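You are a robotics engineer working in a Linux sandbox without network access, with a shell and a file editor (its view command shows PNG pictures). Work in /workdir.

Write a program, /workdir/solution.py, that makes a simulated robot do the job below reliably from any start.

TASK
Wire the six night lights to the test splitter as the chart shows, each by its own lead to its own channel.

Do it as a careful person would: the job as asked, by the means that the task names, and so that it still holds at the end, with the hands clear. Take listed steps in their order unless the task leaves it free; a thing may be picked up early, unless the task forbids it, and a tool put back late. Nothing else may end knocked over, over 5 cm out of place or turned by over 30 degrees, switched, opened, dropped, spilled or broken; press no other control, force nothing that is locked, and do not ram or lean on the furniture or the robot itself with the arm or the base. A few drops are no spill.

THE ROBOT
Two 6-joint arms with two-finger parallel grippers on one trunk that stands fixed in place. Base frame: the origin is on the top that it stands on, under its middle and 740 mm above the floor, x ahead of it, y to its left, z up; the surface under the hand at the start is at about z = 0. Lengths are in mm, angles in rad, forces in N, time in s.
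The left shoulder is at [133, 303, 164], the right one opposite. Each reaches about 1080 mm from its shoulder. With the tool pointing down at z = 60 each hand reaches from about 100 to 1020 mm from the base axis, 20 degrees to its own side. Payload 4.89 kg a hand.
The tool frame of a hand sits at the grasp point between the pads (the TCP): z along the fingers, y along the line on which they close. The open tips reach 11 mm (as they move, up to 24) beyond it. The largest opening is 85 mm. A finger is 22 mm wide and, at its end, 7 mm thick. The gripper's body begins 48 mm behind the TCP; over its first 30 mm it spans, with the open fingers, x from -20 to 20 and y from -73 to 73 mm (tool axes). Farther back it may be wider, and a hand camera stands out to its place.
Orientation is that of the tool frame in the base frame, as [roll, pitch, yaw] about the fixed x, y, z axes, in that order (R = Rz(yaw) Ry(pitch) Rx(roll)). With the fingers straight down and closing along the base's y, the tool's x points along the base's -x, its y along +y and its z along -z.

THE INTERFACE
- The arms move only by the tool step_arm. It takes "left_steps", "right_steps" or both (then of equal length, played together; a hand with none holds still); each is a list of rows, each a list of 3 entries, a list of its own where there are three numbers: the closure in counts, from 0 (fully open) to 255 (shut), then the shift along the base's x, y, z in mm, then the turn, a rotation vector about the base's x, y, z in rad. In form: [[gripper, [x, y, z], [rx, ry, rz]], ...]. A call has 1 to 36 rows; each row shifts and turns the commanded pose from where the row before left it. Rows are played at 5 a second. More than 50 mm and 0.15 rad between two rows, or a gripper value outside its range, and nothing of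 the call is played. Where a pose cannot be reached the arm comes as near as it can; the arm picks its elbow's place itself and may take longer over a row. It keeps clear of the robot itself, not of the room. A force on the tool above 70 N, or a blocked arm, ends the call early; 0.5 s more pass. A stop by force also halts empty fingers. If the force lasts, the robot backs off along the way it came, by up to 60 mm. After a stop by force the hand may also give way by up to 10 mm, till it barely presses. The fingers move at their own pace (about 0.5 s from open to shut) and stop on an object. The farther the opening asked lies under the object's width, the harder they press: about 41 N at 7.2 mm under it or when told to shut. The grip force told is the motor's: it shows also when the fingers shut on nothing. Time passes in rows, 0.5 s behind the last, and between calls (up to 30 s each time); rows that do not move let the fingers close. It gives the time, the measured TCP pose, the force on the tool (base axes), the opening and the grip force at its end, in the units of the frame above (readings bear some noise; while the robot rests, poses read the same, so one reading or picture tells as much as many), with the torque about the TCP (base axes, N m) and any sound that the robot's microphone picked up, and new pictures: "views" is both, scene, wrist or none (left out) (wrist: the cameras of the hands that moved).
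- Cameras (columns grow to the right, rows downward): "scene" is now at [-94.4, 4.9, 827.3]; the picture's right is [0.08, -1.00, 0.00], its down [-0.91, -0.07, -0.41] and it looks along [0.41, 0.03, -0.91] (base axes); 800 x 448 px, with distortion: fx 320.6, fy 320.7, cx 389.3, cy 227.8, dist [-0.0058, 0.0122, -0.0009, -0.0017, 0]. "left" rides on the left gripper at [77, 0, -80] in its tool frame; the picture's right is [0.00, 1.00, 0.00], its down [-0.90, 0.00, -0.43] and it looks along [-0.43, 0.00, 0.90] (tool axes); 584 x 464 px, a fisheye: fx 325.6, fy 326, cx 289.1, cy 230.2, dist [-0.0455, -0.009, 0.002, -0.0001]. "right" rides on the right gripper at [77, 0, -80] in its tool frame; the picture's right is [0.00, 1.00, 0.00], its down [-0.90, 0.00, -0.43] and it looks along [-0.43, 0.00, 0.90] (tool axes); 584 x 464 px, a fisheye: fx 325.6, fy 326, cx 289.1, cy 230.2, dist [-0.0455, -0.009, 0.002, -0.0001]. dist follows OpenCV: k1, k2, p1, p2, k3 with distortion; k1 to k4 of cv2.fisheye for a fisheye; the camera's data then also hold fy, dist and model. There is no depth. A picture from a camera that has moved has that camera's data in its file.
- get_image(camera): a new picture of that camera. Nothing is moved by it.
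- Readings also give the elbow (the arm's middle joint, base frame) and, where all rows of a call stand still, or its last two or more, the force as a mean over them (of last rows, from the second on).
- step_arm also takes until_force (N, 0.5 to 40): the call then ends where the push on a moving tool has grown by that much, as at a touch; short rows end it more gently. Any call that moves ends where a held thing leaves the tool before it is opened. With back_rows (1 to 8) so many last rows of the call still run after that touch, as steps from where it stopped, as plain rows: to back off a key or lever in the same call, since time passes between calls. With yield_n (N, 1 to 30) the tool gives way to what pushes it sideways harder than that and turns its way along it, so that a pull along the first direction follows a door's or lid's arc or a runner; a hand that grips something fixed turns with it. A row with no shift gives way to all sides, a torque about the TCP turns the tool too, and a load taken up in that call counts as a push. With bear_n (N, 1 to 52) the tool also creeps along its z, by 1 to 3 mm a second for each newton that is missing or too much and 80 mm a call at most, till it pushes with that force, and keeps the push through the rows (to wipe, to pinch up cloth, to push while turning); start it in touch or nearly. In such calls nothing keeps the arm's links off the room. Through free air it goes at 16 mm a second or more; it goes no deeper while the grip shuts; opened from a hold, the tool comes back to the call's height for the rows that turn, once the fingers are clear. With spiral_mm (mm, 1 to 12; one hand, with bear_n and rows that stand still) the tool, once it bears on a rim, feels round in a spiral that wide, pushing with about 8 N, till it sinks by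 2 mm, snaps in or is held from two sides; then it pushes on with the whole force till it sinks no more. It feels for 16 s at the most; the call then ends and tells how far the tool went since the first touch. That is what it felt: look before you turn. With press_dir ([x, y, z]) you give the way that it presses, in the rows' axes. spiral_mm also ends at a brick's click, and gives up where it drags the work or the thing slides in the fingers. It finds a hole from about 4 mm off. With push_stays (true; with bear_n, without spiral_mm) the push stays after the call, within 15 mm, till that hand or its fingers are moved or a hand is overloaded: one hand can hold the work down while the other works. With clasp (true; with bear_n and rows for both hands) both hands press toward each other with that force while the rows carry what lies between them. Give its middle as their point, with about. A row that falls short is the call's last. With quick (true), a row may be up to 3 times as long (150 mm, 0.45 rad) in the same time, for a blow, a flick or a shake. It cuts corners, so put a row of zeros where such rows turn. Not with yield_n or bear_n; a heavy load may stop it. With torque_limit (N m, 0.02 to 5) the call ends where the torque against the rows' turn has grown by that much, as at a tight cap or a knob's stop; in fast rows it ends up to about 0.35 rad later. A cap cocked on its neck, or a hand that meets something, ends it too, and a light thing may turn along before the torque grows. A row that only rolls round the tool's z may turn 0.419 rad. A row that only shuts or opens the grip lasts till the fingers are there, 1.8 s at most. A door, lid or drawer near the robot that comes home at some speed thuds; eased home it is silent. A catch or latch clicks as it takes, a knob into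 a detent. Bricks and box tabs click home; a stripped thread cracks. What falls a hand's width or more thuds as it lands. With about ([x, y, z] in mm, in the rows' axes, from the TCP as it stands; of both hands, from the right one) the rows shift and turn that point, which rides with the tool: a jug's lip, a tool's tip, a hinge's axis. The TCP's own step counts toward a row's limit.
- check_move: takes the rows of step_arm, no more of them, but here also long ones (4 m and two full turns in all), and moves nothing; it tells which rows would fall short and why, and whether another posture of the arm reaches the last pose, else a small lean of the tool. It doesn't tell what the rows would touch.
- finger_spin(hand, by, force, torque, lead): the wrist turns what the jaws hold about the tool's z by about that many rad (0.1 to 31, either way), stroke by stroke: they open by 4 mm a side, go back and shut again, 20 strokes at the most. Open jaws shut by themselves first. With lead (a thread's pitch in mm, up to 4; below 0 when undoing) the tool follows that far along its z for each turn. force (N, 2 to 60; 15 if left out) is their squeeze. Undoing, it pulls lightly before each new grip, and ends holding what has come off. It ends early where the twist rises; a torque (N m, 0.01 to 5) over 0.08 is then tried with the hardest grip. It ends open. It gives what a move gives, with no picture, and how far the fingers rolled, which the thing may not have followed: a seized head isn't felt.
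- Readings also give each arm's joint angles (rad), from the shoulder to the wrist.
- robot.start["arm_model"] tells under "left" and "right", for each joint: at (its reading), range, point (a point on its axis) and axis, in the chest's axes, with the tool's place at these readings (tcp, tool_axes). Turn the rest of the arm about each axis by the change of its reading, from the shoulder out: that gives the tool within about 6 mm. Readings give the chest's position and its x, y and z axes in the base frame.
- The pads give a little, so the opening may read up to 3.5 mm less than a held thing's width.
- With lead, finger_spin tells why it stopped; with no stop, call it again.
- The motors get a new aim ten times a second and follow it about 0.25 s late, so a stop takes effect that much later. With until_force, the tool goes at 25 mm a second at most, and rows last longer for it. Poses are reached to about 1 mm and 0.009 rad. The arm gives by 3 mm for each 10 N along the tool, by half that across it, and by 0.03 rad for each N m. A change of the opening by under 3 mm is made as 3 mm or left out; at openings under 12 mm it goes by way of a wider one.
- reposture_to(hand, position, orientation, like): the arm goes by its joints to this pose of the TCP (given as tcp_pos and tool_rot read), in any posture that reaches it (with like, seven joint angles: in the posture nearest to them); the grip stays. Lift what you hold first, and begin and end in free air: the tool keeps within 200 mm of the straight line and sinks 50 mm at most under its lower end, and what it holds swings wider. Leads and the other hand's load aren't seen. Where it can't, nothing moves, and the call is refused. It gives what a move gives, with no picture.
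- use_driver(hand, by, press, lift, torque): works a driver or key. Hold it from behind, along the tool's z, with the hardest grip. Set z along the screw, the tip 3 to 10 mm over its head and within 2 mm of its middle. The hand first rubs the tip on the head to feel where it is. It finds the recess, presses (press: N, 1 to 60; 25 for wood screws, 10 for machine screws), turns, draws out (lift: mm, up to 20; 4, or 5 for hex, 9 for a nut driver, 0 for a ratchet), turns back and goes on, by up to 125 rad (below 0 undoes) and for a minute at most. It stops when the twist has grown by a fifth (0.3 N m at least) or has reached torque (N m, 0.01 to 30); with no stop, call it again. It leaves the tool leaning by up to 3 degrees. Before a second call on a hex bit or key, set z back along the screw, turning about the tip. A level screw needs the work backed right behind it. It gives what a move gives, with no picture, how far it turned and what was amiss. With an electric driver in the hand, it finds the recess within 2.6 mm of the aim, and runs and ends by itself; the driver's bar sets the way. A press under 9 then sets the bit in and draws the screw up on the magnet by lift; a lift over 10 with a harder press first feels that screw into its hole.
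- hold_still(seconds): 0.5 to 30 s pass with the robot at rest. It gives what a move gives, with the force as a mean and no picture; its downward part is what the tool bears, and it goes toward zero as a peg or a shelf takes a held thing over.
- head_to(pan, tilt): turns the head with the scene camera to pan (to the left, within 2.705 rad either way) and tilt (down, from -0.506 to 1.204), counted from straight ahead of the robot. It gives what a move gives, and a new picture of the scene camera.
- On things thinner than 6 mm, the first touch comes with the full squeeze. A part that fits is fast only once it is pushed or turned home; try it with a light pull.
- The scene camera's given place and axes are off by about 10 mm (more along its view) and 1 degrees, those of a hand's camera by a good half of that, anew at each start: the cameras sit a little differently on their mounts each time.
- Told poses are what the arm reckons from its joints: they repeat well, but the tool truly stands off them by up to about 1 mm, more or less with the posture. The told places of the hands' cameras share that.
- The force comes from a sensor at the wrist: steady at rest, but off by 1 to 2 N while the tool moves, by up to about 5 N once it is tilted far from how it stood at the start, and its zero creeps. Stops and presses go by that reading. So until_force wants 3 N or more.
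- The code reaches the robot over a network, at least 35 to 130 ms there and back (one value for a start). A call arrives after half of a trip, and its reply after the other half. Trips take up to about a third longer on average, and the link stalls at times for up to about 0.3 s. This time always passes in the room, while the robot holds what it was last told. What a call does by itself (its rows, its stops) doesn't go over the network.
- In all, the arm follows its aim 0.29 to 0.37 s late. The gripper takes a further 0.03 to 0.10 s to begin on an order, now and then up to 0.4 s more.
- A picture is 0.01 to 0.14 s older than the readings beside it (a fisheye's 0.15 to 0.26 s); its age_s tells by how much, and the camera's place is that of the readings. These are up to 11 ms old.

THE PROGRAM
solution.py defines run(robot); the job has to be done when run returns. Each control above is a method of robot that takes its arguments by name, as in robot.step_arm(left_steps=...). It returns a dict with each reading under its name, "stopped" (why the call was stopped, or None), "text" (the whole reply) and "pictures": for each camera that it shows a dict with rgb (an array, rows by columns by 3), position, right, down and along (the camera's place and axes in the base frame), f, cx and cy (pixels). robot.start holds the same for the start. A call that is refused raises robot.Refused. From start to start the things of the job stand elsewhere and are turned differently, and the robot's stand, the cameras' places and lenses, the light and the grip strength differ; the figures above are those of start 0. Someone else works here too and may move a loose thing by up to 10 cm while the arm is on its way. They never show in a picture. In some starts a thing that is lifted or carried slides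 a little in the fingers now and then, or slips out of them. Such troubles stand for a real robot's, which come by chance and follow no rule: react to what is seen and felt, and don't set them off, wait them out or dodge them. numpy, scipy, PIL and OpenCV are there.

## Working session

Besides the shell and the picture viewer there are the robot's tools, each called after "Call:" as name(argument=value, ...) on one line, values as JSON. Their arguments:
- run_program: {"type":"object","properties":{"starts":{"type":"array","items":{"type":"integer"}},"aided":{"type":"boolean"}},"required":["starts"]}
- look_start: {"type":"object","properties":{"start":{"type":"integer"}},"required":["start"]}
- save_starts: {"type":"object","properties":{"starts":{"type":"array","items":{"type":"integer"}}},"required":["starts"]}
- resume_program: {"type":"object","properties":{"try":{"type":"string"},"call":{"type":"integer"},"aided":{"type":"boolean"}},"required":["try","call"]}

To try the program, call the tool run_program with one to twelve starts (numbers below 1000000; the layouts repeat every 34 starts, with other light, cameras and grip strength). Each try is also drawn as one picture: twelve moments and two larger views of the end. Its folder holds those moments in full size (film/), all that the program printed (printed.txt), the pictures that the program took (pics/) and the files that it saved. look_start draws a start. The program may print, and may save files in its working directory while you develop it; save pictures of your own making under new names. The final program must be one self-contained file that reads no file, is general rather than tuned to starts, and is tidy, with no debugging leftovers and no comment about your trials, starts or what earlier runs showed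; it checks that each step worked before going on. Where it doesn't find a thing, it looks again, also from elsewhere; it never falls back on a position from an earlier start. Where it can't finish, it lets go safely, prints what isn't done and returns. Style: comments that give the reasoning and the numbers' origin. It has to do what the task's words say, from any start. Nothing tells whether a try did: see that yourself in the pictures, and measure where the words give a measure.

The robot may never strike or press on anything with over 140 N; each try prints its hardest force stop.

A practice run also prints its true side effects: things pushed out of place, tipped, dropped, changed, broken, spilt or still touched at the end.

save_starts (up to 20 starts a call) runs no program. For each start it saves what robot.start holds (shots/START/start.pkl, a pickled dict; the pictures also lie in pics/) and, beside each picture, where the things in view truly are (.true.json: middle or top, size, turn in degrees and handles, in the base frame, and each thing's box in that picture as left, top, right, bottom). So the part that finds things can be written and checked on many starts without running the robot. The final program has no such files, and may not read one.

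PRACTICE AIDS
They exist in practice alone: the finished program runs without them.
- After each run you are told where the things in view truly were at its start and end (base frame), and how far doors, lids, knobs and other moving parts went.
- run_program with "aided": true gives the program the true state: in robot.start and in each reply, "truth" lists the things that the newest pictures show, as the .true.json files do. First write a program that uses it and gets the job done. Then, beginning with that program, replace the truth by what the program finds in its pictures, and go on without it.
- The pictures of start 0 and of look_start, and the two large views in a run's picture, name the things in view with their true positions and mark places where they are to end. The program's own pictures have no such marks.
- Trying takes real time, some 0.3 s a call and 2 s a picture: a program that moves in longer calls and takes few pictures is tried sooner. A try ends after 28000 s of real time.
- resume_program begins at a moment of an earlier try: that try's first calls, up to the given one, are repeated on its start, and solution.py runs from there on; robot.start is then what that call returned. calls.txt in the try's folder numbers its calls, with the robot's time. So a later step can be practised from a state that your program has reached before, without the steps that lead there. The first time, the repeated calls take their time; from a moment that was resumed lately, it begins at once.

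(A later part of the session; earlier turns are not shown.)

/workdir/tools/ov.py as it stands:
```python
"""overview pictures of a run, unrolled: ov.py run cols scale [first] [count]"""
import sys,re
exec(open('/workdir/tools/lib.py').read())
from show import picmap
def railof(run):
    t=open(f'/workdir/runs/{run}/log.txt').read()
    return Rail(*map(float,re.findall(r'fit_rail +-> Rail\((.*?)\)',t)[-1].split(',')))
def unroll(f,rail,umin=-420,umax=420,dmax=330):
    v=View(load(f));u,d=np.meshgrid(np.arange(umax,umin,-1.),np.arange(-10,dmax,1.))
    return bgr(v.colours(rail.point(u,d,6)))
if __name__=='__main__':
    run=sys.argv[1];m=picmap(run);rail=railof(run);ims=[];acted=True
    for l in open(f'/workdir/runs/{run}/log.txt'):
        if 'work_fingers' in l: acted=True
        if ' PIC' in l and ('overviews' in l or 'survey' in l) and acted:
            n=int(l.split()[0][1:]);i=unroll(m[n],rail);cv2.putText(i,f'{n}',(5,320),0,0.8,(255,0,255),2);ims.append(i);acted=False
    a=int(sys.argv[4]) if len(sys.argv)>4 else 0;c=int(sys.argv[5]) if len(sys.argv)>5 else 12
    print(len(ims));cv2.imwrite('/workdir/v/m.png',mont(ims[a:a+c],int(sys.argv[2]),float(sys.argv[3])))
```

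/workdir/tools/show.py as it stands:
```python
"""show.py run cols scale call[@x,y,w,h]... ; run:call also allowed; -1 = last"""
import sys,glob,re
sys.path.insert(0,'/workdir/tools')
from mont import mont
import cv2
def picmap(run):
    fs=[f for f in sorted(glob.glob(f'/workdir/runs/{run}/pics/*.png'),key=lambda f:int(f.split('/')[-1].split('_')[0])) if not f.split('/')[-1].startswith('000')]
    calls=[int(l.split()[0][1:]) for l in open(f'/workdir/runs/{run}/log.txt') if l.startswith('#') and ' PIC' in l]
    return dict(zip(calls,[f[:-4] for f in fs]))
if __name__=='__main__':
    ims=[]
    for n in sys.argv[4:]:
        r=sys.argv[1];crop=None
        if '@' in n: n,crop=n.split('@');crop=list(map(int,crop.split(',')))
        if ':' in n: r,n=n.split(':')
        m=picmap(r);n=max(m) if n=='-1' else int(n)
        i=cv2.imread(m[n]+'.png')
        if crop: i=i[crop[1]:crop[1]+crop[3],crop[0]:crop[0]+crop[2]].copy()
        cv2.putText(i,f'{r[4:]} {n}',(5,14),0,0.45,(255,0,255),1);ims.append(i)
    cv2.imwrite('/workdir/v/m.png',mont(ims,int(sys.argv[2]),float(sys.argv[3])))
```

View /workdir/v/m.png

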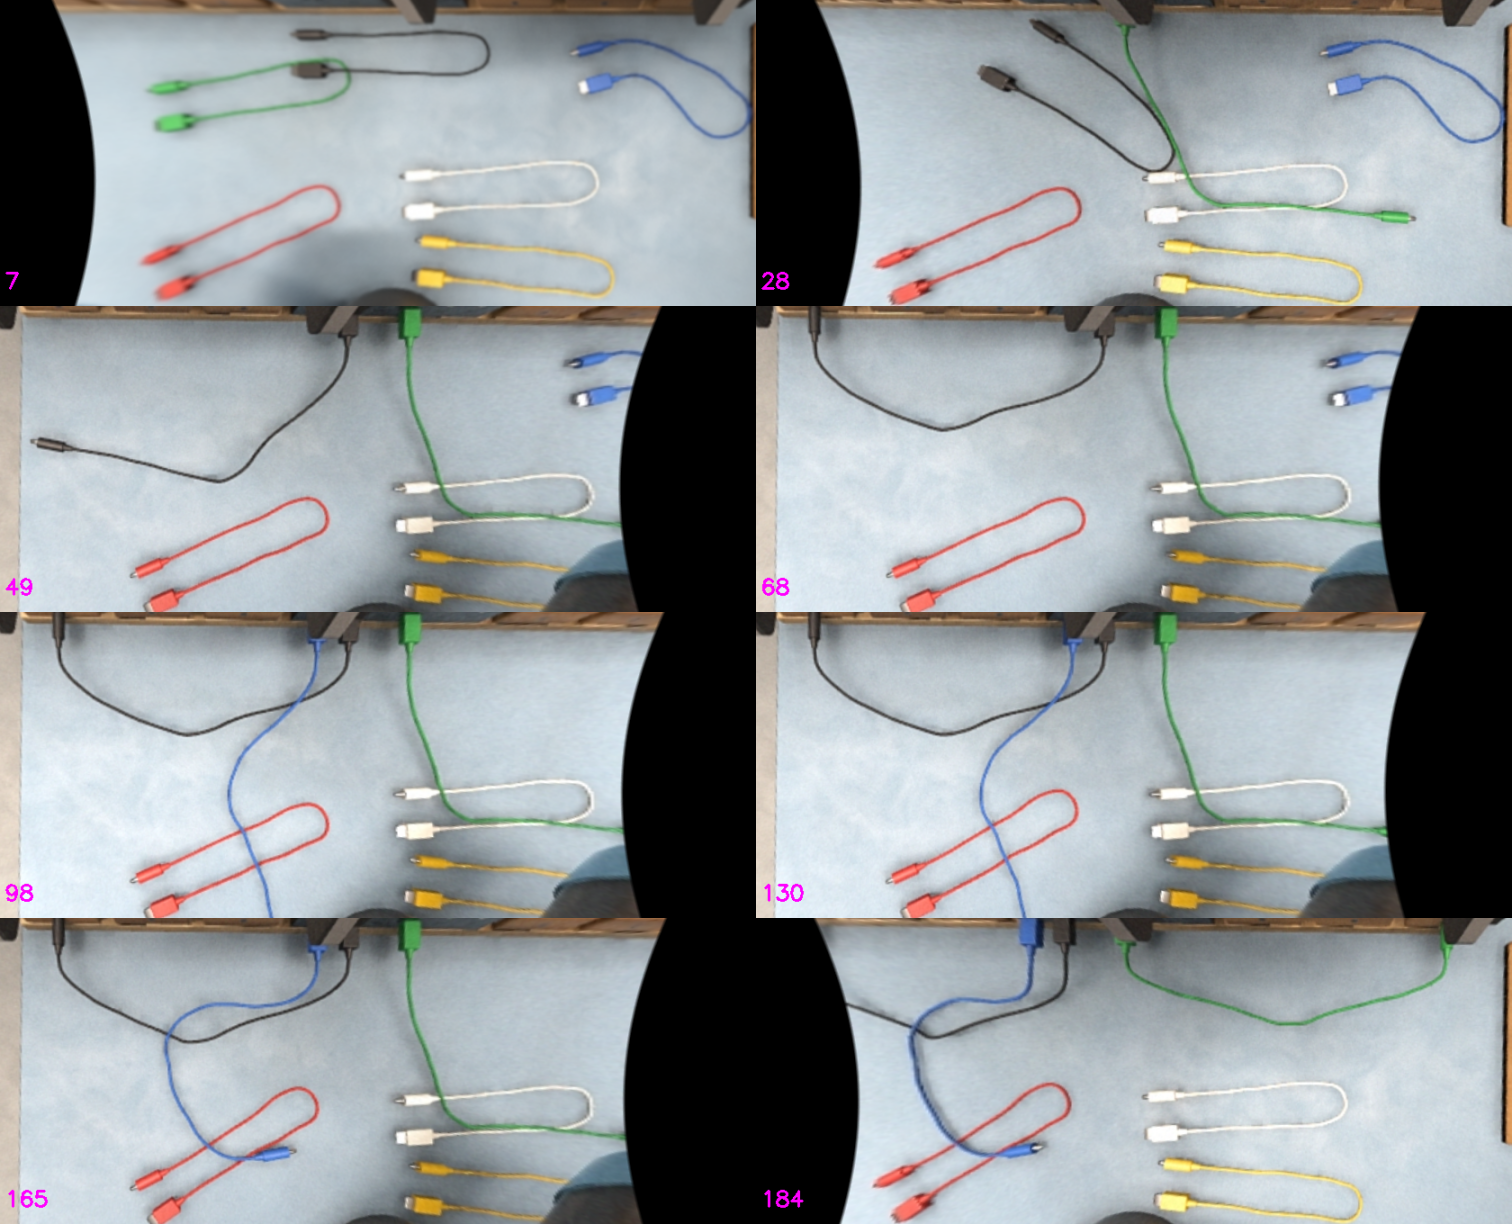

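```bash
cd /workdir && python3 tools/ov.py 014_start9 2 0.9 8 10; grep -n "fit_rail" runs/014_start9/log.txt; sed -n '/^#200 /,/^#300 /p' runs/014_start9/log.txt | grep -E "find_plugs|plan|look_from" | cut -c1-200
```

```text
20
8:   = fit_rail  -> Rail(444.74,329.79,-0.00280)
#211 385.5s move<look_from<scan<survey l [343.6 130.2 279.7] F[ 0.4  1.  -0.7] w85.1 PIC
   = find_plugs  -> [<red flat [185. 641.] 106 s0.76 err[1.7,3.6,-1] z6> <red round [222. 652.] 107 s0.81 err[2.2,2.9,1] z6>]
   = find_plugs  -> []
#213 387.9s move<look_from<scan<survey l [344.7 259.2 280.7] F[ 0.8  1.6 -1.8] w85.1 PIC
   = find_plugs  -> [<red flat [185. 642.] 108 s0.82 err[2.8,3.5,1] z6> <red round [221. 654.] 107 s0.81 err[4.1,3.0,1] z6>]
   = find_plugs  -> []
#215 390.5s move<look_from<scan<survey l [344.8 400.9 279.1] F[ 1.5  0.8 -0.6] w85.1 PIC
   = find_plugs  -> [<red flat [186. 639.] 107 s0.83 err[-0.0,3.6,0] z6> <red round [221. 652.] 106 s0.83 err[1.5,3.2,0] z6>]
   = find_plugs  -> []
#217 394.1s move<look_from<scan<survey l [344.6 129.8 280.3] F[ 0.8  1.2 -1.3] w85.1 PIC
   = find_plugs  -> []
#219 396.3s move<look_from<scan<survey l [344.2 260.  280.7] F[ 0.5  0.8 -0.5] w85.1 PIC
   = find_plugs  -> []
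#221 398.7s move<look_from<scan<survey l [344.7 399.8 279.3] F[ 0.3  0.6 -1.1] w85.1 PIC
   = find_plugs  -> []
#223 402.0s move<look_from<scan<survey l [224.6 180.9 280.8] F[ 0.7  1.2 -0.7] w85.1 PIC
   = find_plugs  -> []
   = plan  -> <left white round ->10 at [428.1  84.8  52.5] yaw -0 tilt 0 open 17.0 shift -2.5 cost 9.0 land [151. -18.] tc5.9>
#227 405.6s move<look_from<close_in l [428.   85.1 108.9] F[-0.2  1.2 -0.9] w85.1 PIC
#242 437.8s move<look_from<scan<survey l [343.6 129.6 279.9] F[ 0.6  1.2 -0.6] w85.1 PIC
   = find_plugs  -> [<red flat [185. 641.] 106 s0.77 err[1.9,3.4,-1] z6> <red round [222. 653.] 105 s0.78 err[2.4,2.8,-1] z6>]
   = find_plugs  -> []
#244 440.3s move<look_from<scan<survey l [344.8 259.6 279.8] F[ 0.9  0.2 -0.8] w85.1 PIC
   = find_plugs  -> [<red flat [185. 642.] 107 s0.82 err[2.9,3.7,0] z6> <red round [221. 654.] 107 s0.81 err[3.8,3.2,1] z6>]
   = find_plugs  -> []
#246 443.0s move<look_from<scan<survey l [345.2 400.6 280.6] F[ 0.2  1.  -1.2] w85.1 PIC
   = find_plugs  -> [<red flat [186. 640.] 108 s0.83 err[0.5,3.2,1] z6> <red round [222. 652.] 107 s0.82 err[1.9,2.8,1] z6>]
   = find_plugs  -> []
#248 446.6s move<look_from<scan<survey l [343.9 130.1 280. ] F[ 0.   1.4 -0.6] w85.1 PIC
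   = find_plugs  -> []
#250 448.8s move<look_from<scan<survey l [344.1 260.  279.6] F[ 0.6  1.4 -0.6] w85.1 PIC
   = find_plugs  -> []
#252 451.3s move<look_from<scan<survey l [345.2 400.2 280.2] F[ 0.1  1.1 -0.8] w85.1 PIC
   = find_plugs  -> []
#254 454.7s move<look_from<scan<survey l [224.4 180.5 280.5] F[ 1.1  0.8 -1. ] w85.1 PIC
   = find_plugs  -> []
   = plan  -> <left white round ->10 at [428.1  84.8  52.5] yaw -0 tilt 0 open 17.0 shift -2.5 cost 9.0 land [151. 189.] tc6.6>
#258 458.4s move<look_from<close_in l [427.9  84.9 109.4] F[-0.2  1.2 -0.3] w85.1 PIC
#273 489.6s move<look_from<scan<survey l [344.6 129.7 280.5] F[ 0.8  1.7 -0.5] w85.1 PIC
   = find_plugs  -> [<red flat [185. 641.] 107 s0.75 err[1.8,3.5,0] z6> <red round [222. 652.] 107 s0.75 err[2.0,2.9,1] z6>]
   = find_plugs  -> []
#275 492.1s move<look_from<scan<survey l [344.4 260.9 279.8] F[ 0.4  1.  -0.9] w85.1 PIC
   = find_plugs  -> [<red flat [185. 642.] 107 s0.82 err[2.8,3.7,0] z6> <red round [221. 654.] 106 s0.80 err[3.8,3.2,0] z6>]
   = find_plugs  -> []
#277 495.0s move<look_from<scan<survey l [344.7 400.  280.1] F[0.1 0.8 0. ] w85.1 PIC
   = find_plugs  -> [<red flat [186. 640.] 107 s0.83 err[0.7,3.2,0] z6> <red round [222. 652.] 107 s0.83 err[2.1,2.9,1] z6>]
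   = find_plugs  -> []
#279 498.7s move<look_from<scan<survey l [344.2 130.  280.2] F[-0.1  1.1 -0.4] w85.1 PIC
   = find_plugs  -> []
#281 500.9s move<look_from<scan<survey l [344.7 260.2 279.9] F[-0.2  0.8 -0.3] w85.1 PIC
   = find_plugs  -> []
#283 503.4s move<look_from<scan<survey l [344.7 400.4 279.4] F[ 0.1  0.5 -0.4] w85.1 PIC
   = find_plugs  -> []
#285 506.9s move<look_from<scan<survey l [224.4 180.1 280.6] F[0.4 1.2 0. ] w85.1 PIC
   = find_plugs  -> [<white flat [173. 143.] 83 s0.75 err[-0.7,2.5,1] z10>]
   = plan  -> <left white flat ->5 at [173.1 140.1  25.5] yaw 83 tilt 0 open 25.0 shift -2.5 cost 0.0>
#289 511.7s move<look_from<scan<close_in l [172.5 141.  109.6] F[ 0.1  0.6 -0.3] w85.1 PIC
   = find_plugs  -> [<white flat [176. 146.] 81 s0.72 err[2.7,0.7,-1] z10>]
   = plan  -> <left white flat ->5 at [175.3 143.3  25.5] yaw 81 tilt 0 open 25.0 shift -2.5 cost 0.0>
#298 523.9s move<look_from<scan<survey l [344.2 130.1 279. ] F[-0.1  1.7 -0.6] w84.7 PIC
   = find_plugs  -> [<red flat [185. 641.] 106 s0.77 err[1.7,3.4,-1] z6> <red round [222. 653.] 105 s0.78 err[2.6,2.8,-1] z6>]
   = find_plugs  -> []
   = plan  -> <left white flat ->5 at [175.3 143.3  25.5] yaw 81 tilt 0 open 25.0 shift -2.5 cost 2.5>
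#302 528.6s move<look_from<scan<close_in l [175.2 144.1 110.2] F[-0.2  1.9 -0.4] w84.7 PIC
   = find_plugs  -> []
#304 532.7s move<look_from<scan<survey l [344.2 129.4 279.1] F[ 0.5  2.1 -0.7] w84.7 PIC
   = find_plugs  -> []
#306 535.2s move<look_from<scan<survey l [344.2 259.8 280.2] F[ 0.4  1.1 -0.5] w84.7 PIC
   = find_plugs  -> []
#308 537.8s move<look_from<scan<survey l [344.9 400.1 279.6] F[ 0.5  0.4 -1. ] w84.7 PIC
   = find_plugs  -> []
   = plan  -> <left white round ->10 at [428.1  84.8  52.5] yaw -0 tilt 0 open 17.0 shift -2.5 cost 9.0 land [223. 363.] tc7.0>
#312 541.9s move<look_from<close_in l [428.5  84.9 110.2] F[-0.5  1.6 -0.2] w84.7 PIC
#327 573.9s move<look_from<scan<survey l [344.9 399.7 279.4] F[ 0.   1.3 -0.1] w85.1 PIC
   = find_plugs  -> [<red flat [186. 639.] 108 s0.83 err[0.4,3.4,1] z6> <red round [222. 652.] 106 s0.83 err[1.7,3.0,0] z6>]
   = find_plugs  -> []
#329 577.0s move<look_from<scan<survey l [344.3 260.9 280.7] F[ 0.3  0.9 -0.4] w85.1 PIC
   = find_plugs  -> [<red flat [185. 639.] 107 s0.82 err[0.4,3.9,0] z6> <red round [221. 651.] 106 s0.81 err[1.0,3.4,0] z6>]
   = find_plugs  -> []
#331 580.5s move<look_from<scan<survey l [346.  549.2 280.1] F[ 0.4  0.6 -0.6] w85.1 PIC
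   = find_plugs  -> [<red flat [187. 638.] 108 s0.79 err[-1.1,2.8,1] z6> <red round [223. 651.] 106 s0.83 err[0.3,2.5,0] z6>]
   = find_plugs  -> []
#333 583.6s move<look_from<scan<survey l [344.7 400.6 279.9] F[0.2 0.6 0. ] w85.1 PIC
   = find_plugs  -> []
#335 586.4s move<look_from<scan<survey l [344.  260.  279.8] F[ 0.4  0.6 -0.7] w85.1 PIC
   = find_plugs  -> []
#337 589.7s move<look_from<scan<survey l [345.5 550.  279.5] F[ 0.8  0.2 -0.3] w85.1 PIC
   = find_plugs  -> []
#339 593.5s move<look_from<scan<survey l [344.7 130.5 280.3] F[ 0.5  1.7 -0.4] w85.1 PIC
   = find_plugs  -> []
   = plan  -> <left white round ->10 at [428.1  84.8  52.5] yaw -0 tilt 0 open 17.0 shift -2.5 cost 9.0 land [88. 72.] tc7.7>
#343 596.7s move<look_from<close_in l [428.1  85.1 110.6] F[-0.4  0.9 -0.7] w85.1 PIC
#358 628.1s move<look_from<scan<survey l [344.7 129.8 280. ] F[ 0.1  0.9 -0.6] w85.1 PIC
   = find_plugs  -> [<red flat [187. 633.] 103 s0.62 err[-5.9,3.9,-4] z6> <red round [224. 646.] 102 s0.73 err[-4.6,2.8,-4] z6>]
   = find_plugs  -> []
#360 630.6s move<look_from<scan<survey l [344.  260.3 280. ] F[ 0.4  0.6 -0.3] w85.1 PIC
   = find_plugs  -> [<red flat [185. 641.] 107 s0.82 err[2.6,3.5,0] z6> <red round [221. 653.] 107 s0.81 err[3.1,2.9,1] z6>]
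   = find_plugs  -> []
#362 633.2s move<look_from<scan<survey l [345.2 400.  280.4] F[ 0.6  0.7 -1. ] w85.1 PIC
   = find_plugs  -> [<red flat [185. 640.] 108 s0.83 err[1.0,3.6,1] z6> <red round [221. 652.] 107 s0.83 err[2.1,3.2,1] z6>]
   = find_plugs  -> []
#364 636.7s move<look_from<scan<survey l [344.2 129.9 279.6] F[ 0.3  1.1 -0.4] w85.1 PIC
   = find_plugs  -> []
#366 639.3s move<look_from<scan<survey l [344.1 260.5 279.5] F[ 0.6  0.6 -0.4] w85.1 PIC
   = find_plugs  -> []
#368 641.6s move<look_from<scan<survey l [345.2 399.8 280.1] F[ 0.   0.6 -0.4] w85.1 PIC
   = find_plugs  -> []
#370 645.0s move<look_from<scan<survey l [224.5 180.8 280.1] F[-0.1  1.2 -0.1] w85.1 PIC
   = find_plugs  -> []
   = plan  -> <left white round ->10 at [428.1  84.8  52.5] yaw -0 tilt 0 open 17.0 shift -2.5 cost 9.0 land [ 40. 253.] tc8.9>
#374 648.6s move<look_from<close_in l [427.5  84.5 110.5] F[-0.1  1.6 -0.3] w85.1 PIC
#389 680.9s move<look_from<scan<survey l [344.7 259.8 279.7] F[ 0.9  0.8 -0.5] w85.1 PIC
   = find_plugs  -> [<red flat [185. 641.] 107 s0.82 err[2.6,3.8,0] z6> <red round [221. 654.] 106 s0.81 err[3.7,3.3,0] z6>]
   = find_plugs  -> []
#391 683.5s move<look_from<scan<survey l [344.4 129.8 279.6] F[ 0.3  0.9 -0.7] w85.1 PIC
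   = find_plugs  -> [<red flat [185. 641.] 108 s0.73 err[2.0,3.6,1] z6> <red round [222. 652.] 108 s0.79 err[2.4,2.9,2] z6>]
   = find_plugs  -> []
#393 686.6s move<look_from<scan<survey l [344.5 400.6 280.9] F[ 0.6  0.4 -0.5] w85.1 PIC
   = find_plugs  -> [<red flat [186. 640.] 108 s0.83 err[0.7,3.2,1] z6> <red round [222. 652.] 107 s0.82 err[2.1,2.8,1] z6>]
   = find_plugs  -> []
#395 689.6s move<look_from<scan<survey l [344.9 260.1 279.7] F[ 1.2  0.4 -1.2] w85.1 PIC
   = find_plugs  -> []
#397 692.0s move<look_from<scan<survey l [343.6 130.  279.9] F[-0.2  1.4 -0.5] w85.1 PIC
   = find_plugs  -> []
#399 694.8s move<look_from<scan<survey l [345.6 399.7 280.3] F[ 0.5  0.6 -1.6] w85.1 PIC
   = find_plugs  -> []
#401 697.8s move<look_from<scan<survey l [344.6 550.  279.6] F[ 0.6  0.6 -0.7] w85.1 PIC
   = find_plugs  -> []
   = plan  -> <left white round ->10 at [428.1  84.8  52.5] yaw -0 tilt 0 open 17.0 shift -2.5 cost 9.0 land [293. 357.] tc11.7>
#405 702.3s move<look_from<close_in l [428.3  85.1 109.9] F[-0.2  1.2 -0.2] w85.1 PIC
#420 735.0s move<look_from<scan<survey l [345.  399.6 280.2] F[ 0.5  0.4 -0.9] w85.1 PIC
   = find_plugs  -> [<red flat [186. 640.] 107 s0.83 err[0.6,3.4,0] z6> <red round [222. 652.] 106 s0.82 err[1.7,3.0,0] z6>]
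   = find_plugs  -> []
#422 738.1s move<look_from<scan<survey l [344.8 260.  279.7] F[ 0.7  0.6 -0.6] w85.1 PIC
   = find_plugs  -> [<red flat [186. 640.] 107 s0.82 err[0.8,3.4,0] z6> <red round [222. 652.] 106 s0.82 err[1.9,3.0,0] z6>]
   = find_plugs  -> []
#424 741.6s move<look_from<scan<survey l [344.9 550.6 279.3] F[0.  0.1 0. ] w85.1 PIC
   = find_plugs  -> [<red flat [187. 638.] 107 s0.79 err[-1.3,2.9,0] z6> <red round [223. 650.] 107 s0.84 err[-0.1,2.5,1] z6>]
   = find_plugs  -> []
#426 744.9s move<look_from<scan<survey l [345.  399.5 280.2] F[ 0.9  0.4 -0.5] w85.1 PIC
   = find_plugs  -> []
#428 747.6s move<look_from<scan<survey l [344.8 260.5 280.5] F[ 0.1  0.5 -0.3] w85.1 PIC
   = find_plugs  -> []
#430 751.2s move<look_from<scan<survey l [345.2 550.3 279.7] F[ 0.6  0.6 -1.6] w85.1 PIC
   = find_plugs  -> []
#432 755.1s move<look_from<scan<survey l [343.9 129.9 279.7] F[ 0.2  0.8 -0.5] w85.1 PIC
   = find_plugs  -> []
   = plan  -> <left white round ->10 at [428.1  84.8  52.5] yaw -0 tilt 0 open 17.0 shift -2.5 cost 9.0 land [188. 244.] tc12.7>
#436 758.5s move<look_from<close_in l [428.7  84.8 110.5] F[0.  1.5 0.2] w85.1 PIC
#451 790.1s move<look_from<scan<survey l [344.7 260.1 280.1] F[ 0.4  0.7 -1. ] w85.1 PIC
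   = find_plugs  -> [<red flat [185. 641.] 108 s0.82 err[2.7,3.8,1] z6> <red round [221. 654.] 107 s0.80 err[3.7,3.3,1] z6>]
   = find_plugs  -> []
#453 792.7s move<look_from<scan<survey l [343.2 129.8 280.4] F[ 0.4  0.9 -0.5] w85.1 PIC
   = find_plugs  -> [<red flat [185. 640.] 106 s0.76 err[1.5,3.9,-1] z6> <red round [221. 653.] 107 s0.81 err[2.6,3.3,1] z6>]
   = find_plugs  -> []
#455 795.9s move<look_from<scan<survey l [345.6 400.1 279.8] F[ 0.2 -0.2 -1.1] w85.1 PIC
   = find_plugs  -> [<red flat [186. 640.] 108 s0.83 err[0.6,3.3,1] z6> <red round [222. 652.] 107 s0.82 err[2.1,2.9,1] z6>]
   = find_plugs  -> []
#457 799.0s move<look_from<scan<survey l [344.1 260.3 279.9] F[ 0.2  1.2 -0.5] w85.1 PIC
   = find_plugs  -> []
#459 801.4s move<look_from<scan<survey l [344.2 130.  280.2] F[-0.2  1.3 -1.1] w85.1 PIC
   = find_plugs  -> []
#461 804.3s move<look_from<scan<survey l [344.5 399.7 279.7] F[ 0.1  0.7 -0.6] w85.1 PIC
   = find_plugs  -> []
#463 807.8s move<look_from<scan<survey l [225.2 180.9 280.1] F[ 0.3  1.2 -0.8] w85.1 PIC
   = find_plugs  -> [<white flat [173. 194.] 71 s0.75 err[0.1,2.4,0] z10>]
   = plan  -> <left white flat ->5 at [170.5 187.3  26.9] yaw 71 tilt 12 open 25.0 shift -2.5 cost 1.0>
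#467 812.3s move<look_from<scan<close_in l [164.5 170.8 110.4] F[ 0.   0.3 -1.4] w85.1 PIC
   = find_plugs  -> []
#469 816.6s move<look_from<scan<survey l [344.3 129.5 280.1] F[ 0.2  0.9 -1.5] w85.1 PIC
   = find_plugs  -> []
#471 819.3s move<look_from<scan<survey l [344.9 259.6 280.3] F[ 0.1 -0.1 -1.4] w85.1 PIC
   = find_plugs  -> []
#473 822.1s move<look_from<scan<survey l [344.7 400.4 280. ] F[ 1.1  0.4 -0.7] w85.1 PIC
   = find_plugs  -> []
   = plan  -> <left white round ->10 at [428.1  84.8  52.5] yaw -0 tilt 0 open 17.0 shift -2.5 cost 9.0 land [64.  5.] tc10.5>
#477 826.1s move<look_from<close_in l [427.7  84.7 109.8] F[-0.8  1.2 -0.2] w85.1 PIC
#492 857.7s move<look_from<scan<survey l [344.7 129.8 280.5] F[ 1.4  1.4 -0.2] w84.7 PIC
   = find_plugs  -> [<red flat [186. 637.] 107 s0.67 err[-1.8,3.8,-0] z6> <red round [222. 650.] 107 s0.78 err[-0.4,3.1,1] z6>]
   = find_plugs  -> []
#494 860.3s move<look_from<scan<survey l [344.6 260.1 280. ] F[0.3 0.9 0.1] w84.7 PIC
   = find_plugs  -> [<red flat [185. 641.] 108 s0.82 err[2.6,3.3,1] z6> <red round [221. 654.] 106 s0.81 err[3.6,2.7,0] z6>]
   = find_plugs  -> []
#496 863.0s move<look_from<scan<survey l [343.8 400.  279.3] F[ 0.6  0.7 -0.3] w84.7 PIC
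   = find_plugs  -> [<red flat [186. 639.] 108 s0.84 err[0.5,3.4,1] z6> <red round [222. 652.] 106 s0.83 err[2.0,3.1,0] z6>]
   = find_plugs  -> []
#498 866.9s move<look_from<scan<survey l [344.9 129.9 280.8] F[ 0.3  1.1 -0.7] w84.7 PIC
   = find_plugs  -> []
#500 869.1s move<look_from<scan<survey l [344.4 260.1 279.7] F[ 0.1  0.6 -1.7] w84.7 PIC
   = find_plugs  -> []
#502 871.6s move<look_from<scan<survey l [345.8 400.  279.9] F[-0.1  0.5 -1. ] w84.7 PIC
   = find_plugs  -> []
#504 875.0s move<look_from<scan<survey l [223.9 180.9 280.1] F[ 0.3  0.6 -0.2] w84.7 PIC
   = find_plugs  -> []
   = plan  -> <left white round ->10 at [428.1  84.8  52.5] yaw -0 tilt 0 open 17.0 shift -2.5 cost 9.0 land [ 36. 152.] tc13.0>
#508 878.8s move<look_from<close_in l [428.2  84.7 109.6] F[-0.6  0.6 -0.4] w84.7 PIC
```

View /workdir/v/m.png

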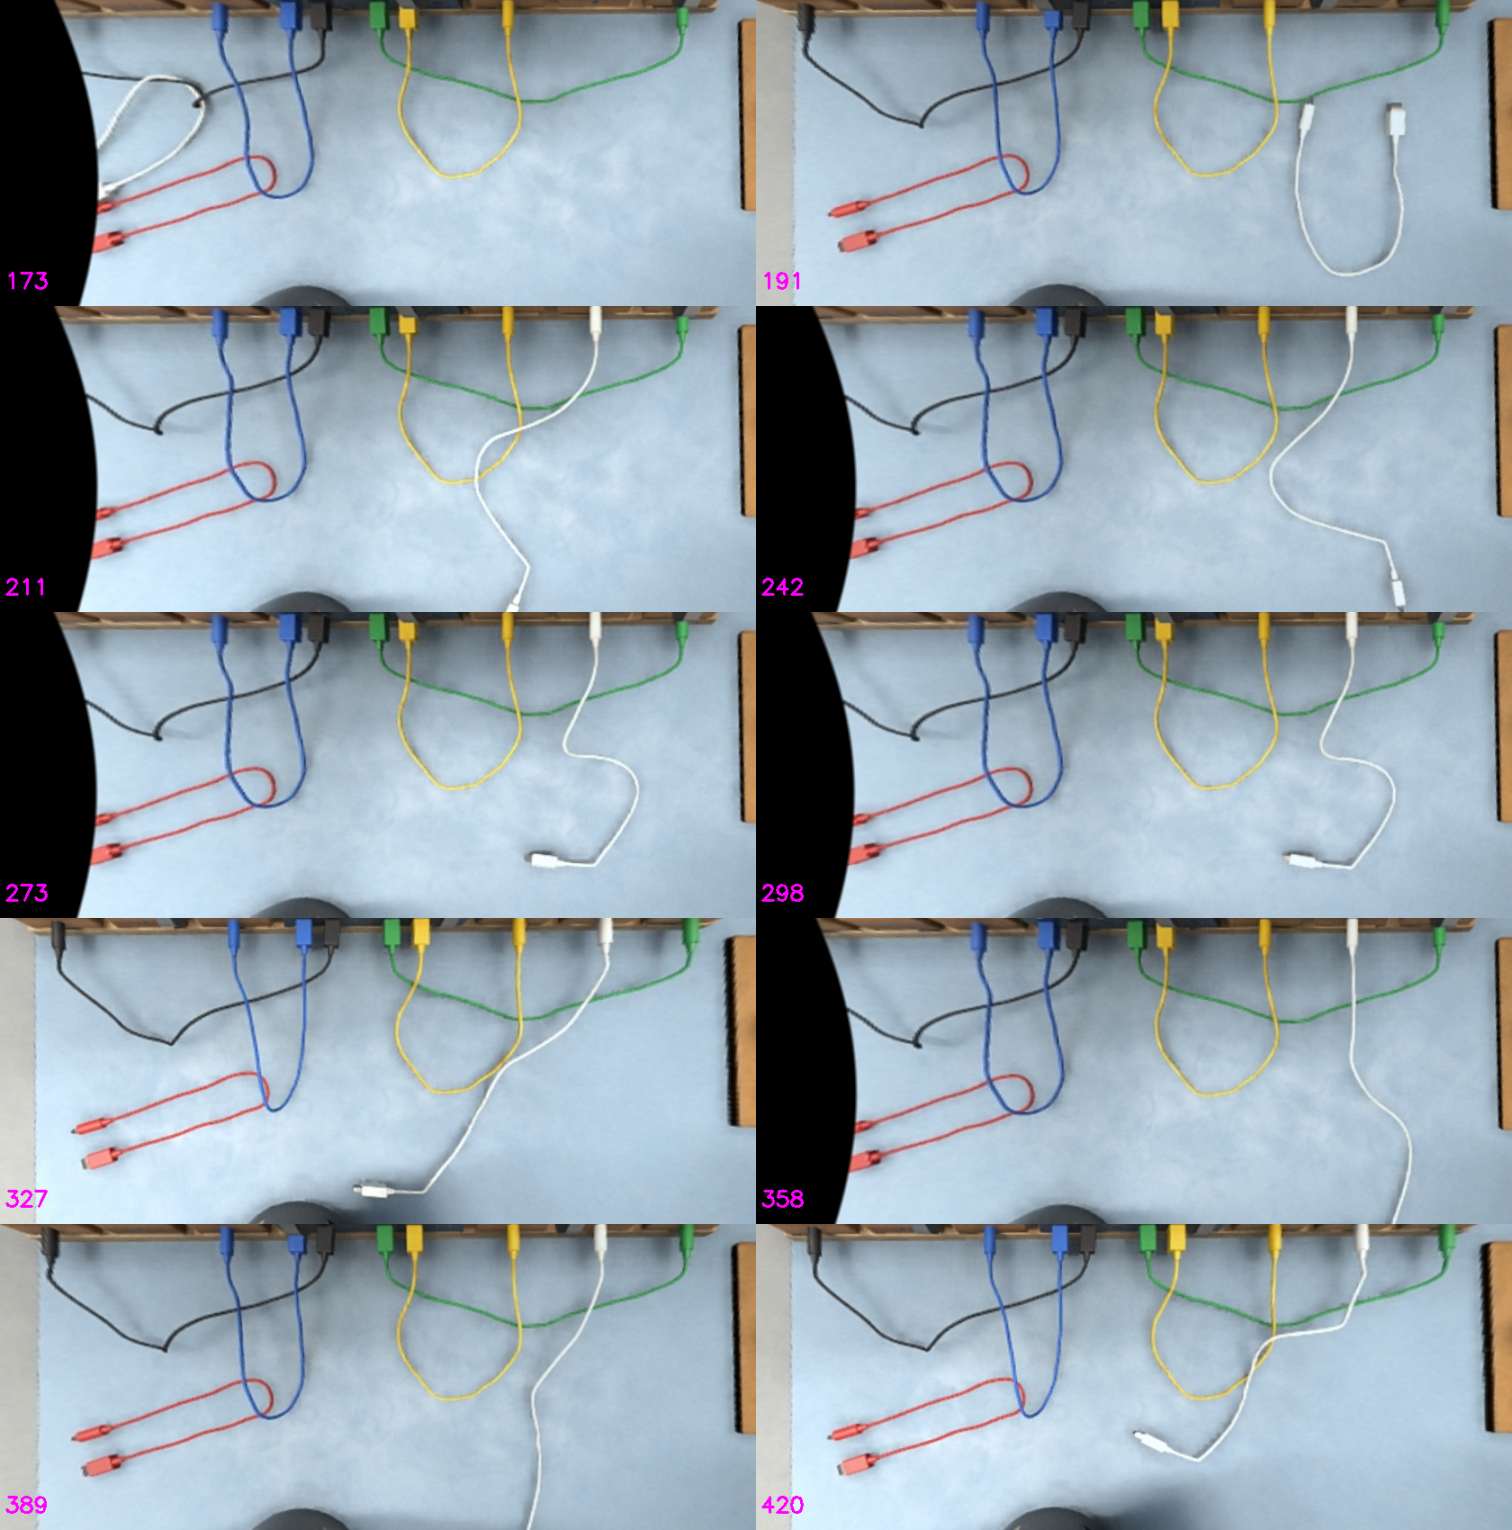

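```bash
cd /workdir && python3 tools/ov.py 014_start9 2 0.9 0 8; sed -n '/^#182 /,/^#200 /p' runs/014_start9/log.txt | grep -E "find_plugs|plan|look_from" | cut -c1-200; grep -hoE "<[a-z]+ flat [^>]*z[0-9]+>" runs/01[34]*/log.txt | grep -oE "z[0-9]+" | sort | uniq -c; grep -E "work_fingers<take" runs/01[0-4]*/log.txt | grep -vE " w(1[67]|1[12]|[12])\.[0-9]" | cut -c1-200
```

```text
20
#191 350.8s move<look_from<scan<survey l [344.7 260.  279.9] F[-0.2  0.4 -1.1] w85.1 PIC
   = find_plugs  -> [<red flat [185. 641.] 107 s0.82 err[2.6,3.5,0] z6> <red round [221. 653.] 107 s0.80 err[3.2,2.9,1] z6>]
   = find_plugs  -> [<white round [322. 131.] -13 s0.80 err[2.0,0.3,180] z6>]
   = plan  -> <left white round ->10 at [319.6 131.7  25.5] yaw -13 tilt 0 open 20.0 shift -2.5 cost 6.2 land [ 64. 167.] tc4.3>
#195 354.3s move<look_from<scan<close_in l [319.  131.7 110.3] F[-0.4  0.5 -0.4] w85.1 PIC
   = find_plugs  -> [<white round [323. 131.] -12 s0.79 err[1.5,0.2,-179] z6>]
   = plan  -> <left white round ->10 at [320.1 131.6  25.5] yaw -12 tilt 0 open 20.0 shift -2.5 cost 6.0 land [ 64. 167.] tc4.3>
      5 z10
      1 z11
      4 z13
      2 z35
   1127 z6
      8 z7
      8 z8
     10 z9
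runs/010_start0/log.txt:#236 479.0s work_fingers<take r [256.3 -46.   25.7] F[ 0.1 -0.5  0. ] w19.5 PIC inhand[-0.2  0.3 15.7] tilt90
runs/010_start0/log.txt:#247 497.3s work_fingers<take r [256.2 -45.3  24.9] F[ 0.2 -0.5  0.1] w19.5 PIC inhand[-0.3 -0.1 14.9] tilt90
runs/010_start0/log.txt:#258 515.7s work_fingers<take r [256.6 -44.8  25.7] F[ 0.2 -0.8  0. ] w19.5 PIC inhand[-0.4  0.5 15.7] tilt90
runs/010_start0/log.txt:#425 789.1s work_fingers<take r [311.5  45.   24.4] F[-0.2  0.3  0.3] w18.9 PIC inhand[-0.1 -0.5 14.4] tilt90
runs/010_start13/log.txt:#135 241.4s work_fingers<take l [329.4 302.1  34.6] F[ 0.5 -3.2 25.3] w0.7 PIC inhand[-5.7  1.1 28.7] tilt90
runs/010_start7/log.txt:#737 1161.8s work_fingers<take l [230.9 657.4  25.9] F[0.  0.8 0.4] w19.3 PIC inhand[-1.5  0.1 15.9] tilt90
runs/010_start7/log.txt:#748 1177.9s work_fingers<take l [232.  658.2  25.6] F[0.5 0.2 0.4] w19.3 PIC inhand[ 0.2 -0.1 15.6] tilt90
runs/010_start7/log.txt:#759 1194.1s work_fingers<take l [232.1 657.9  25. ] F[0.4 0.5 0.5] w19.3 PIC inhand[-0.1  0.  15. ] tilt90
runs/010_start7/log.txt:#770 1210.1s work_fingers<take l [232.6 657.9  25.5] F[0.1 0.7 0.2] w19.3 PIC inhand[-0.1 -0.3 15.5] tilt90
runs/010_start7/log.txt:#781 1225.8s work_fingers<take l [232.8 657.3  25.4] F[0.2 0.3 0.3] w19.3 PIC inhand[-0.8 -0.1 15.4] tilt90
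runs/010_start7/log.txt:#792 1241.4s work_fingers<take l [234.1 657.1  25.4] F[-0.1  0.   2. ] w18.8 PIC inhand[-0.9  0.3 15.4] tilt90
runs/013_start5/log.txt:#219 428.4s work_fingers<take l [306.3 349.   26. ] F[-1.   0.2 -0.4] w3.0 PIC
runs/014_start1/log.txt:#380 607.1s work_fingers<take l [355.  504.7  26. ] F[-0.4  0.2  1.1] w0.8 PIC
runs/014_start1/log.txt:#426 672.4s work_fingers<take l [387.3 541.3  24.2] F[ 0.2 -0.5  0.5] w7.2 PIC
runs/014_start12/log.txt:#17 44.2s work_fingers<take l [356.3 367.   25.5] F[ 0.6  0.  -0.3] w18.8 PIC inhand[-4.3  0.6 18.5] tilt90
runs/014_start13/log.txt:#458 765.0s work_fingers<take r [351.9 135.9  23.9] F[-0.9 -0.5  2.7] w6.1 PIC
runs/014_start13/log.txt:#531 866.7s work_fingers<take r [357.  139.4  24.3] F[-0.7  7.2  0.1] w10.8 PIC
runs/014_start14/log.txt:#18 36.3s work_fingers<take r [315.2 268.7  24.3] F[0.2 0.8 0.3] w6.0 PIC
runs/014_start3/log.txt:#197 340.3s work_fingers<take r [374.3 -95.3  24.9] F[-0.2 -0.2  0.4] w6.8 PIC
runs/014_start9/log.txt:#294 517.7s work_fingers<take l [174.8 142.9  26. ] F[-0.7  1.  -0.4] w10.8 PIC inhand[-0.1 -0.1 13. ] tilt90
```

View /workdir/v/m.png

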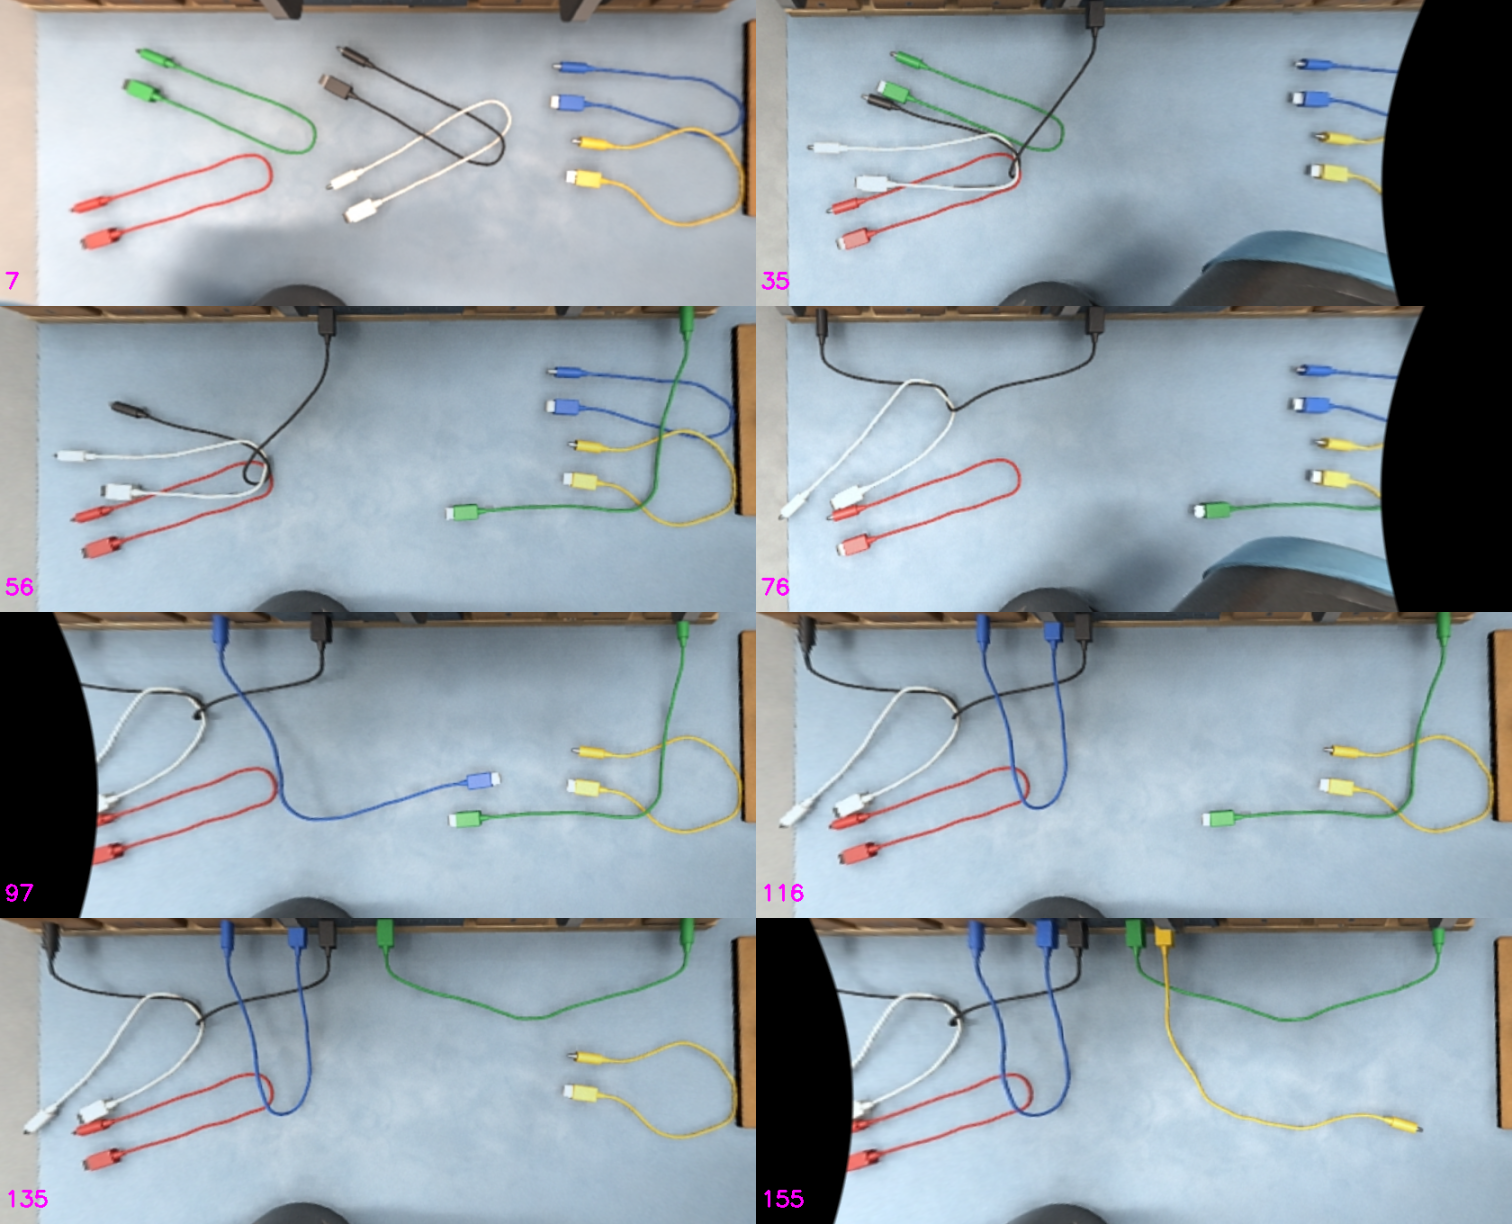

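```bash
cd /workdir && sed -n '/^#256 /,/^#274 /p' runs/014_start25/log.txt | cut -c1-200; echo; sed -n '/^#356 /,/^#375 /p' runs/014_start23/log.txt | cut -c1-200; echo; sed -n '/^#361 /,/^#384 /p' runs/014_start30/log.txt | cut -c1-200
```

```text
#256 431.3s feel<push<plug_in r [426.9 352.8  53.7] F[-0.6 -0.4 -0.4] w16.8 uf19 STOP tip[ 6.65 -0.01  0.53] rot[0.  1.3 0. ]
#257 433.2s feel<push<plug_in r [427.1 352.9  53.9] F[-19.3  -5.2   3.4] w16.8 uf27 tip[6.71 0.06 0.56] rot[-0.1  1.7  0. ]
#258 434.5s feel<is_in_mouth<plug_in r [427.1 352.9  53.9] F[-0.9  0.1  0.1] w16.8 uf4 STOP tip[ 6.69 -0.01  0.53] rot[-0.2  1.8 -0. ]
#259 435.4s move<is_in_mouth<plug_in r [427.1 352.9  53.9] F[-0.7  0.   0. ] w16.8 tip[ 6.69 -0.04  0.53] rot[-0.2  1.8 -0.1]
#260 437.2s feel<push<plug_in r [427.4 352.8  54.2] F[-18.7  -5.8   3.1] w16.8 uf40 tip[ 6.74 -0.03  0.54] rot[ 0.1  2.5 -0.1]
#261 438.7s work_fingers<let_go<plug_in r [427.4 352.8  54.1] F[ 0.1  0.1 -0.3] w22.8 tip[ 6.74 -0.03  0.44] rot[ 0.1  2.5 -0.1]
#262 439.8s move<rise<let_go<plug_in r [435.8 352.6 109.2] F[ 0.4  0.2 -0.6] w22.8 tip[15.43 -0.2  55.88] rot[ 0.2  1.7 -0.1]
#263 440.7s move<rise<let_go<plug_in r [427.3 353.1 109.9] F[ 0.5  0.1 -1.1] w22.8 tip[ 6.62  0.16 56.22] rot[-0.2  2.5 -0.1]
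#265 442.0s move<look_from<press_home r [395.8 352.7 110.7] F[ 0.3 -0.2 -0.4] w85.2 PIC
#266 443.2s move<press_home<_devstep r [396.2 352.9  78.2] F[ 0.   0.  -0.1] w20.4
#267 445.1s feel<press_home<_devstep r [396.  352.8  53.2] F[ 0.3 -0.1 -0.4] w20.4 uf6
#268 446.3s work_fingers<press_home<_devstep r [396.1 352.8  53.2] F[ 0.1  0.1 -0.3] w6.4
#269 449.4s feel<press_home<_devstep r [402.5 352.7  50.7] F[-2.  -0.4 -1.3] w8.0 uf27 STOP
#270 451.8s feel<press_home<_devstep r [406.1 352.9  51.2] F[-23.6  -2.3  -2.5] w8.0 uf40 HEARD snap
#271 452.9s move<press_home<_devstep r [406.  352.8  51.2] F[-14.4  -0.1  -4.5] w8.0
#272 454.6s work_fingers<let_go<press_home r [406.  352.8  51.2] F[-0.3  0.  -0.4] w14.4
#273 455.6s move<rise<let_go<press_home r [411.5 352.8 112.6] F[ 0.1 -0.3 -0.5] w14.4
#274 456.5s move<rise<let_go<press_home r [405.9 352.2 110.8] F[ 0.8 -0.2 -0.6] w14.4

#356 580.9s move<plug_in r [413.9 382.8  62.7] F[ 0.5 -0.3 -0.1] w16.8 tip[-5.41 -0.17  9.77] rot[-0.3 -0.1  1.1]
#357 582.4s feel<plug_in r [414.5 383.1  53.2] F[ 0.5 -1.1 -0.6] w16.8 uf8 tip[-4.75  0.27  0.35] rot[ 0.1 -0.2  1.1]
#358 585.4s feel<push<plug_in r [424.3 383.   53.7] F[-0.4 -0.1 -0.3] w16.8 uf12 STOP tip[4.78 0.24 0.53] rot[0.1 0.5 1.3]
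#359 587.4s feel<push<plug_in r [425.1 383.   53.7] F[ 0.3  0.3 -0.1] w16.8 uf19 STOP tip[5.48 0.19 0.4 ] rot[-0.   0.8  1.3]
#360 589.6s feel<push<plug_in r [425.3 383.1  53.9] F[-21.4  -5.    3.3] w16.8 uf27 tip[5.48 0.32 0.36] rot[-0.1  1.4  1.4]
#361 590.8s feel<is_in_mouth<plug_in r [425.4 383.2  54. ] F[-0.7 -0.3 -0.2] w16.8 uf4 STOP tip[5.54 0.38 0.41] rot[-0.2  1.5  1.4]
#362 591.8s move<is_in_mouth<plug_in r [425.4 383.2  54. ] F[-0.3 -0.4  0.1] w16.8 tip[5.54 0.38 0.41] rot[-0.2  1.5  1.4]
#363 593.9s feel<push<plug_in r [425.8 382.8  54.3] F[-21.   -6.3   3.3] w16.8 uf40 tip[5.64 0.11 0.37] rot[0.2 2.3 1.4]
#364 595.6s work_fingers<let_go<plug_in r [425.8 382.9  54.3] F[ 0.1 -1.1  0.5] w22.8 tip[5.6  0.21 0.32] rot[0.2 2.4 1.4]
#365 596.8s move<rise<let_go<plug_in r [434.9 382.9 109.7] F[-0.2 -0.8 -0.4] w22.8 tip[15.16  0.22 56.26] rot[0.2 1.1 1.4]
#366 597.7s move<rise<let_go<plug_in r [426.  383.2 109.7] F[ 1.2 -0.2 -0.7] w22.8 tip[ 5.76  0.47 55.68] rot[0.1 2.5 1.4]
#368 599.1s move<look_from<press_home r [397.2 382.2 110.3] F[ 0.3 -0.7 -0.9] w85.2 PIC
#369 600.4s move<press_home<_devstep r [397.6 382.4  77.9] F[ 0.2 -0.6 -0.2] w19.6
#370 602.4s feel<press_home<_devstep r [397.4 383.   52.9] F[-0.4  0.3 -0.4] w19.6 uf6
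#371 603.7s work_fingers<press_home<_devstep r [397.5 383.   52.9] F[-0.8  0.2 -0.4] w7.7
#372 607.0s feel<press_home<_devstep r [406.6 383.5  52.2] F[-26.7  -4.5   0.8] w8.0 uf27 HEARD snap
#373 608.1s move<press_home<_devstep r [406.4 383.2  52.2] F[-17.3  -0.6  -0.3] w8.0
#374 610.3s work_fingers<let_go<press_home r [406.1 383.2  52.1] F[-0.5  0.  -0.7] w13.6
#375 611.4s move<rise<let_go<press_home r [413.2 382.6 110.7] F[-0.1 -0.7 -0.6] w13.6

#361 677.9s move<look_from<scan r [ 453.1 -114.2  200.5] F[ 0.1  0.2 -0.1] w85.2 PIC
   = filled  yellow 9 -> 1.0
   = filled  white 10 -> 1.0
   = filled  green 11 -> 0.8957158
#363 680.7s move<look_from<scan r [452.5 129.6 200. ] F[ 0.5  0.5 -0.2] w85.2 PIC
   = filled  blue 0 -> 1.0
   = filled  black 1 -> 0.029249096
   = filled  red 2 -> 1.0
   = filled  green 3 -> 1.0
   = filled  yellow 4 -> 0.88619477
   = filled  white 5 -> 0.9993897
#364 686.1s move<park<give_way_to<look_from r [ 450.4 -645.3  379.8] F[0.2 0.5 0.3] w85.2
#366 693.5s move<look_from<scan l [452.  375.3 200. ] F[0.6 0.4 0.7] w85.2 PIC
   = filled  blue 8 -> 1.0
   = filled  black 6 -> 0.82987183
   = filled  red 7 -> 1.0
#368 696.1s move<look_from<press_home l [395.1 176.3 110.4] F[ 0.5 -0.3 -1.1] w85.2 PIC
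#369 697.5s move<press_home<_devstep l [395.6 176.   78.5] F[ 1.  -0.1 -0.7] w20.4
#370 699.4s feel<press_home<_devstep l [395.  176.7  52.8] F[0.9 0.3 0.5] w20.4 uf6
#371 700.8s work_fingers<press_home<_devstep l [394.9 176.7  52.7] F[ 0.   0.9 -0.1] w7.2
#372 703.4s feel<press_home<_devstep l [396.8 177.2  51.7] F[-1.6 -0.3 -1.4] w6.8 uf27 STOP
#373 706.6s feel<press_home<_devstep l [405.6 176.2  52.8] F[-25.    3.6   3.9] w8.1 uf40
#374 707.8s move<press_home<_devstep l [405.4 176.1  52.9] F[-16.4   4.5   2.2] w8.1
#375 710.0s work_fingers<let_go<press_home l [405.2 176.1  53.2] F[-0.5  0.4 -0.3] w13.7
#376 711.1s move<rise<let_go<press_home l [409.8 175.4 110.3] F[ 1.   0.  -0.8] w13.7
#378 713.9s move<look_from<scan<survey l [343.  -70.1 279.7] F[1.3 0.5 0.5] w85.2 PIC
   = find_plugs  -> []
#380 716.6s move<look_from<scan<survey l [342.8  59.8 279.8] F[1.5 0.4 0.1] w85.2 PIC
   = find_plugs  -> []
#382 719.2s move<look_from<scan<survey l [342.5 200.2 280.2] F[0.3 0.5 0.4] w85.2 PIC
   = find_plugs  -> []
   = next_lead  -> black
#384 722.6s move<look_from<scan<survey l [342.9 -70.  280.2] F[0.7 0.9 0.2] w85.2 PIC
```

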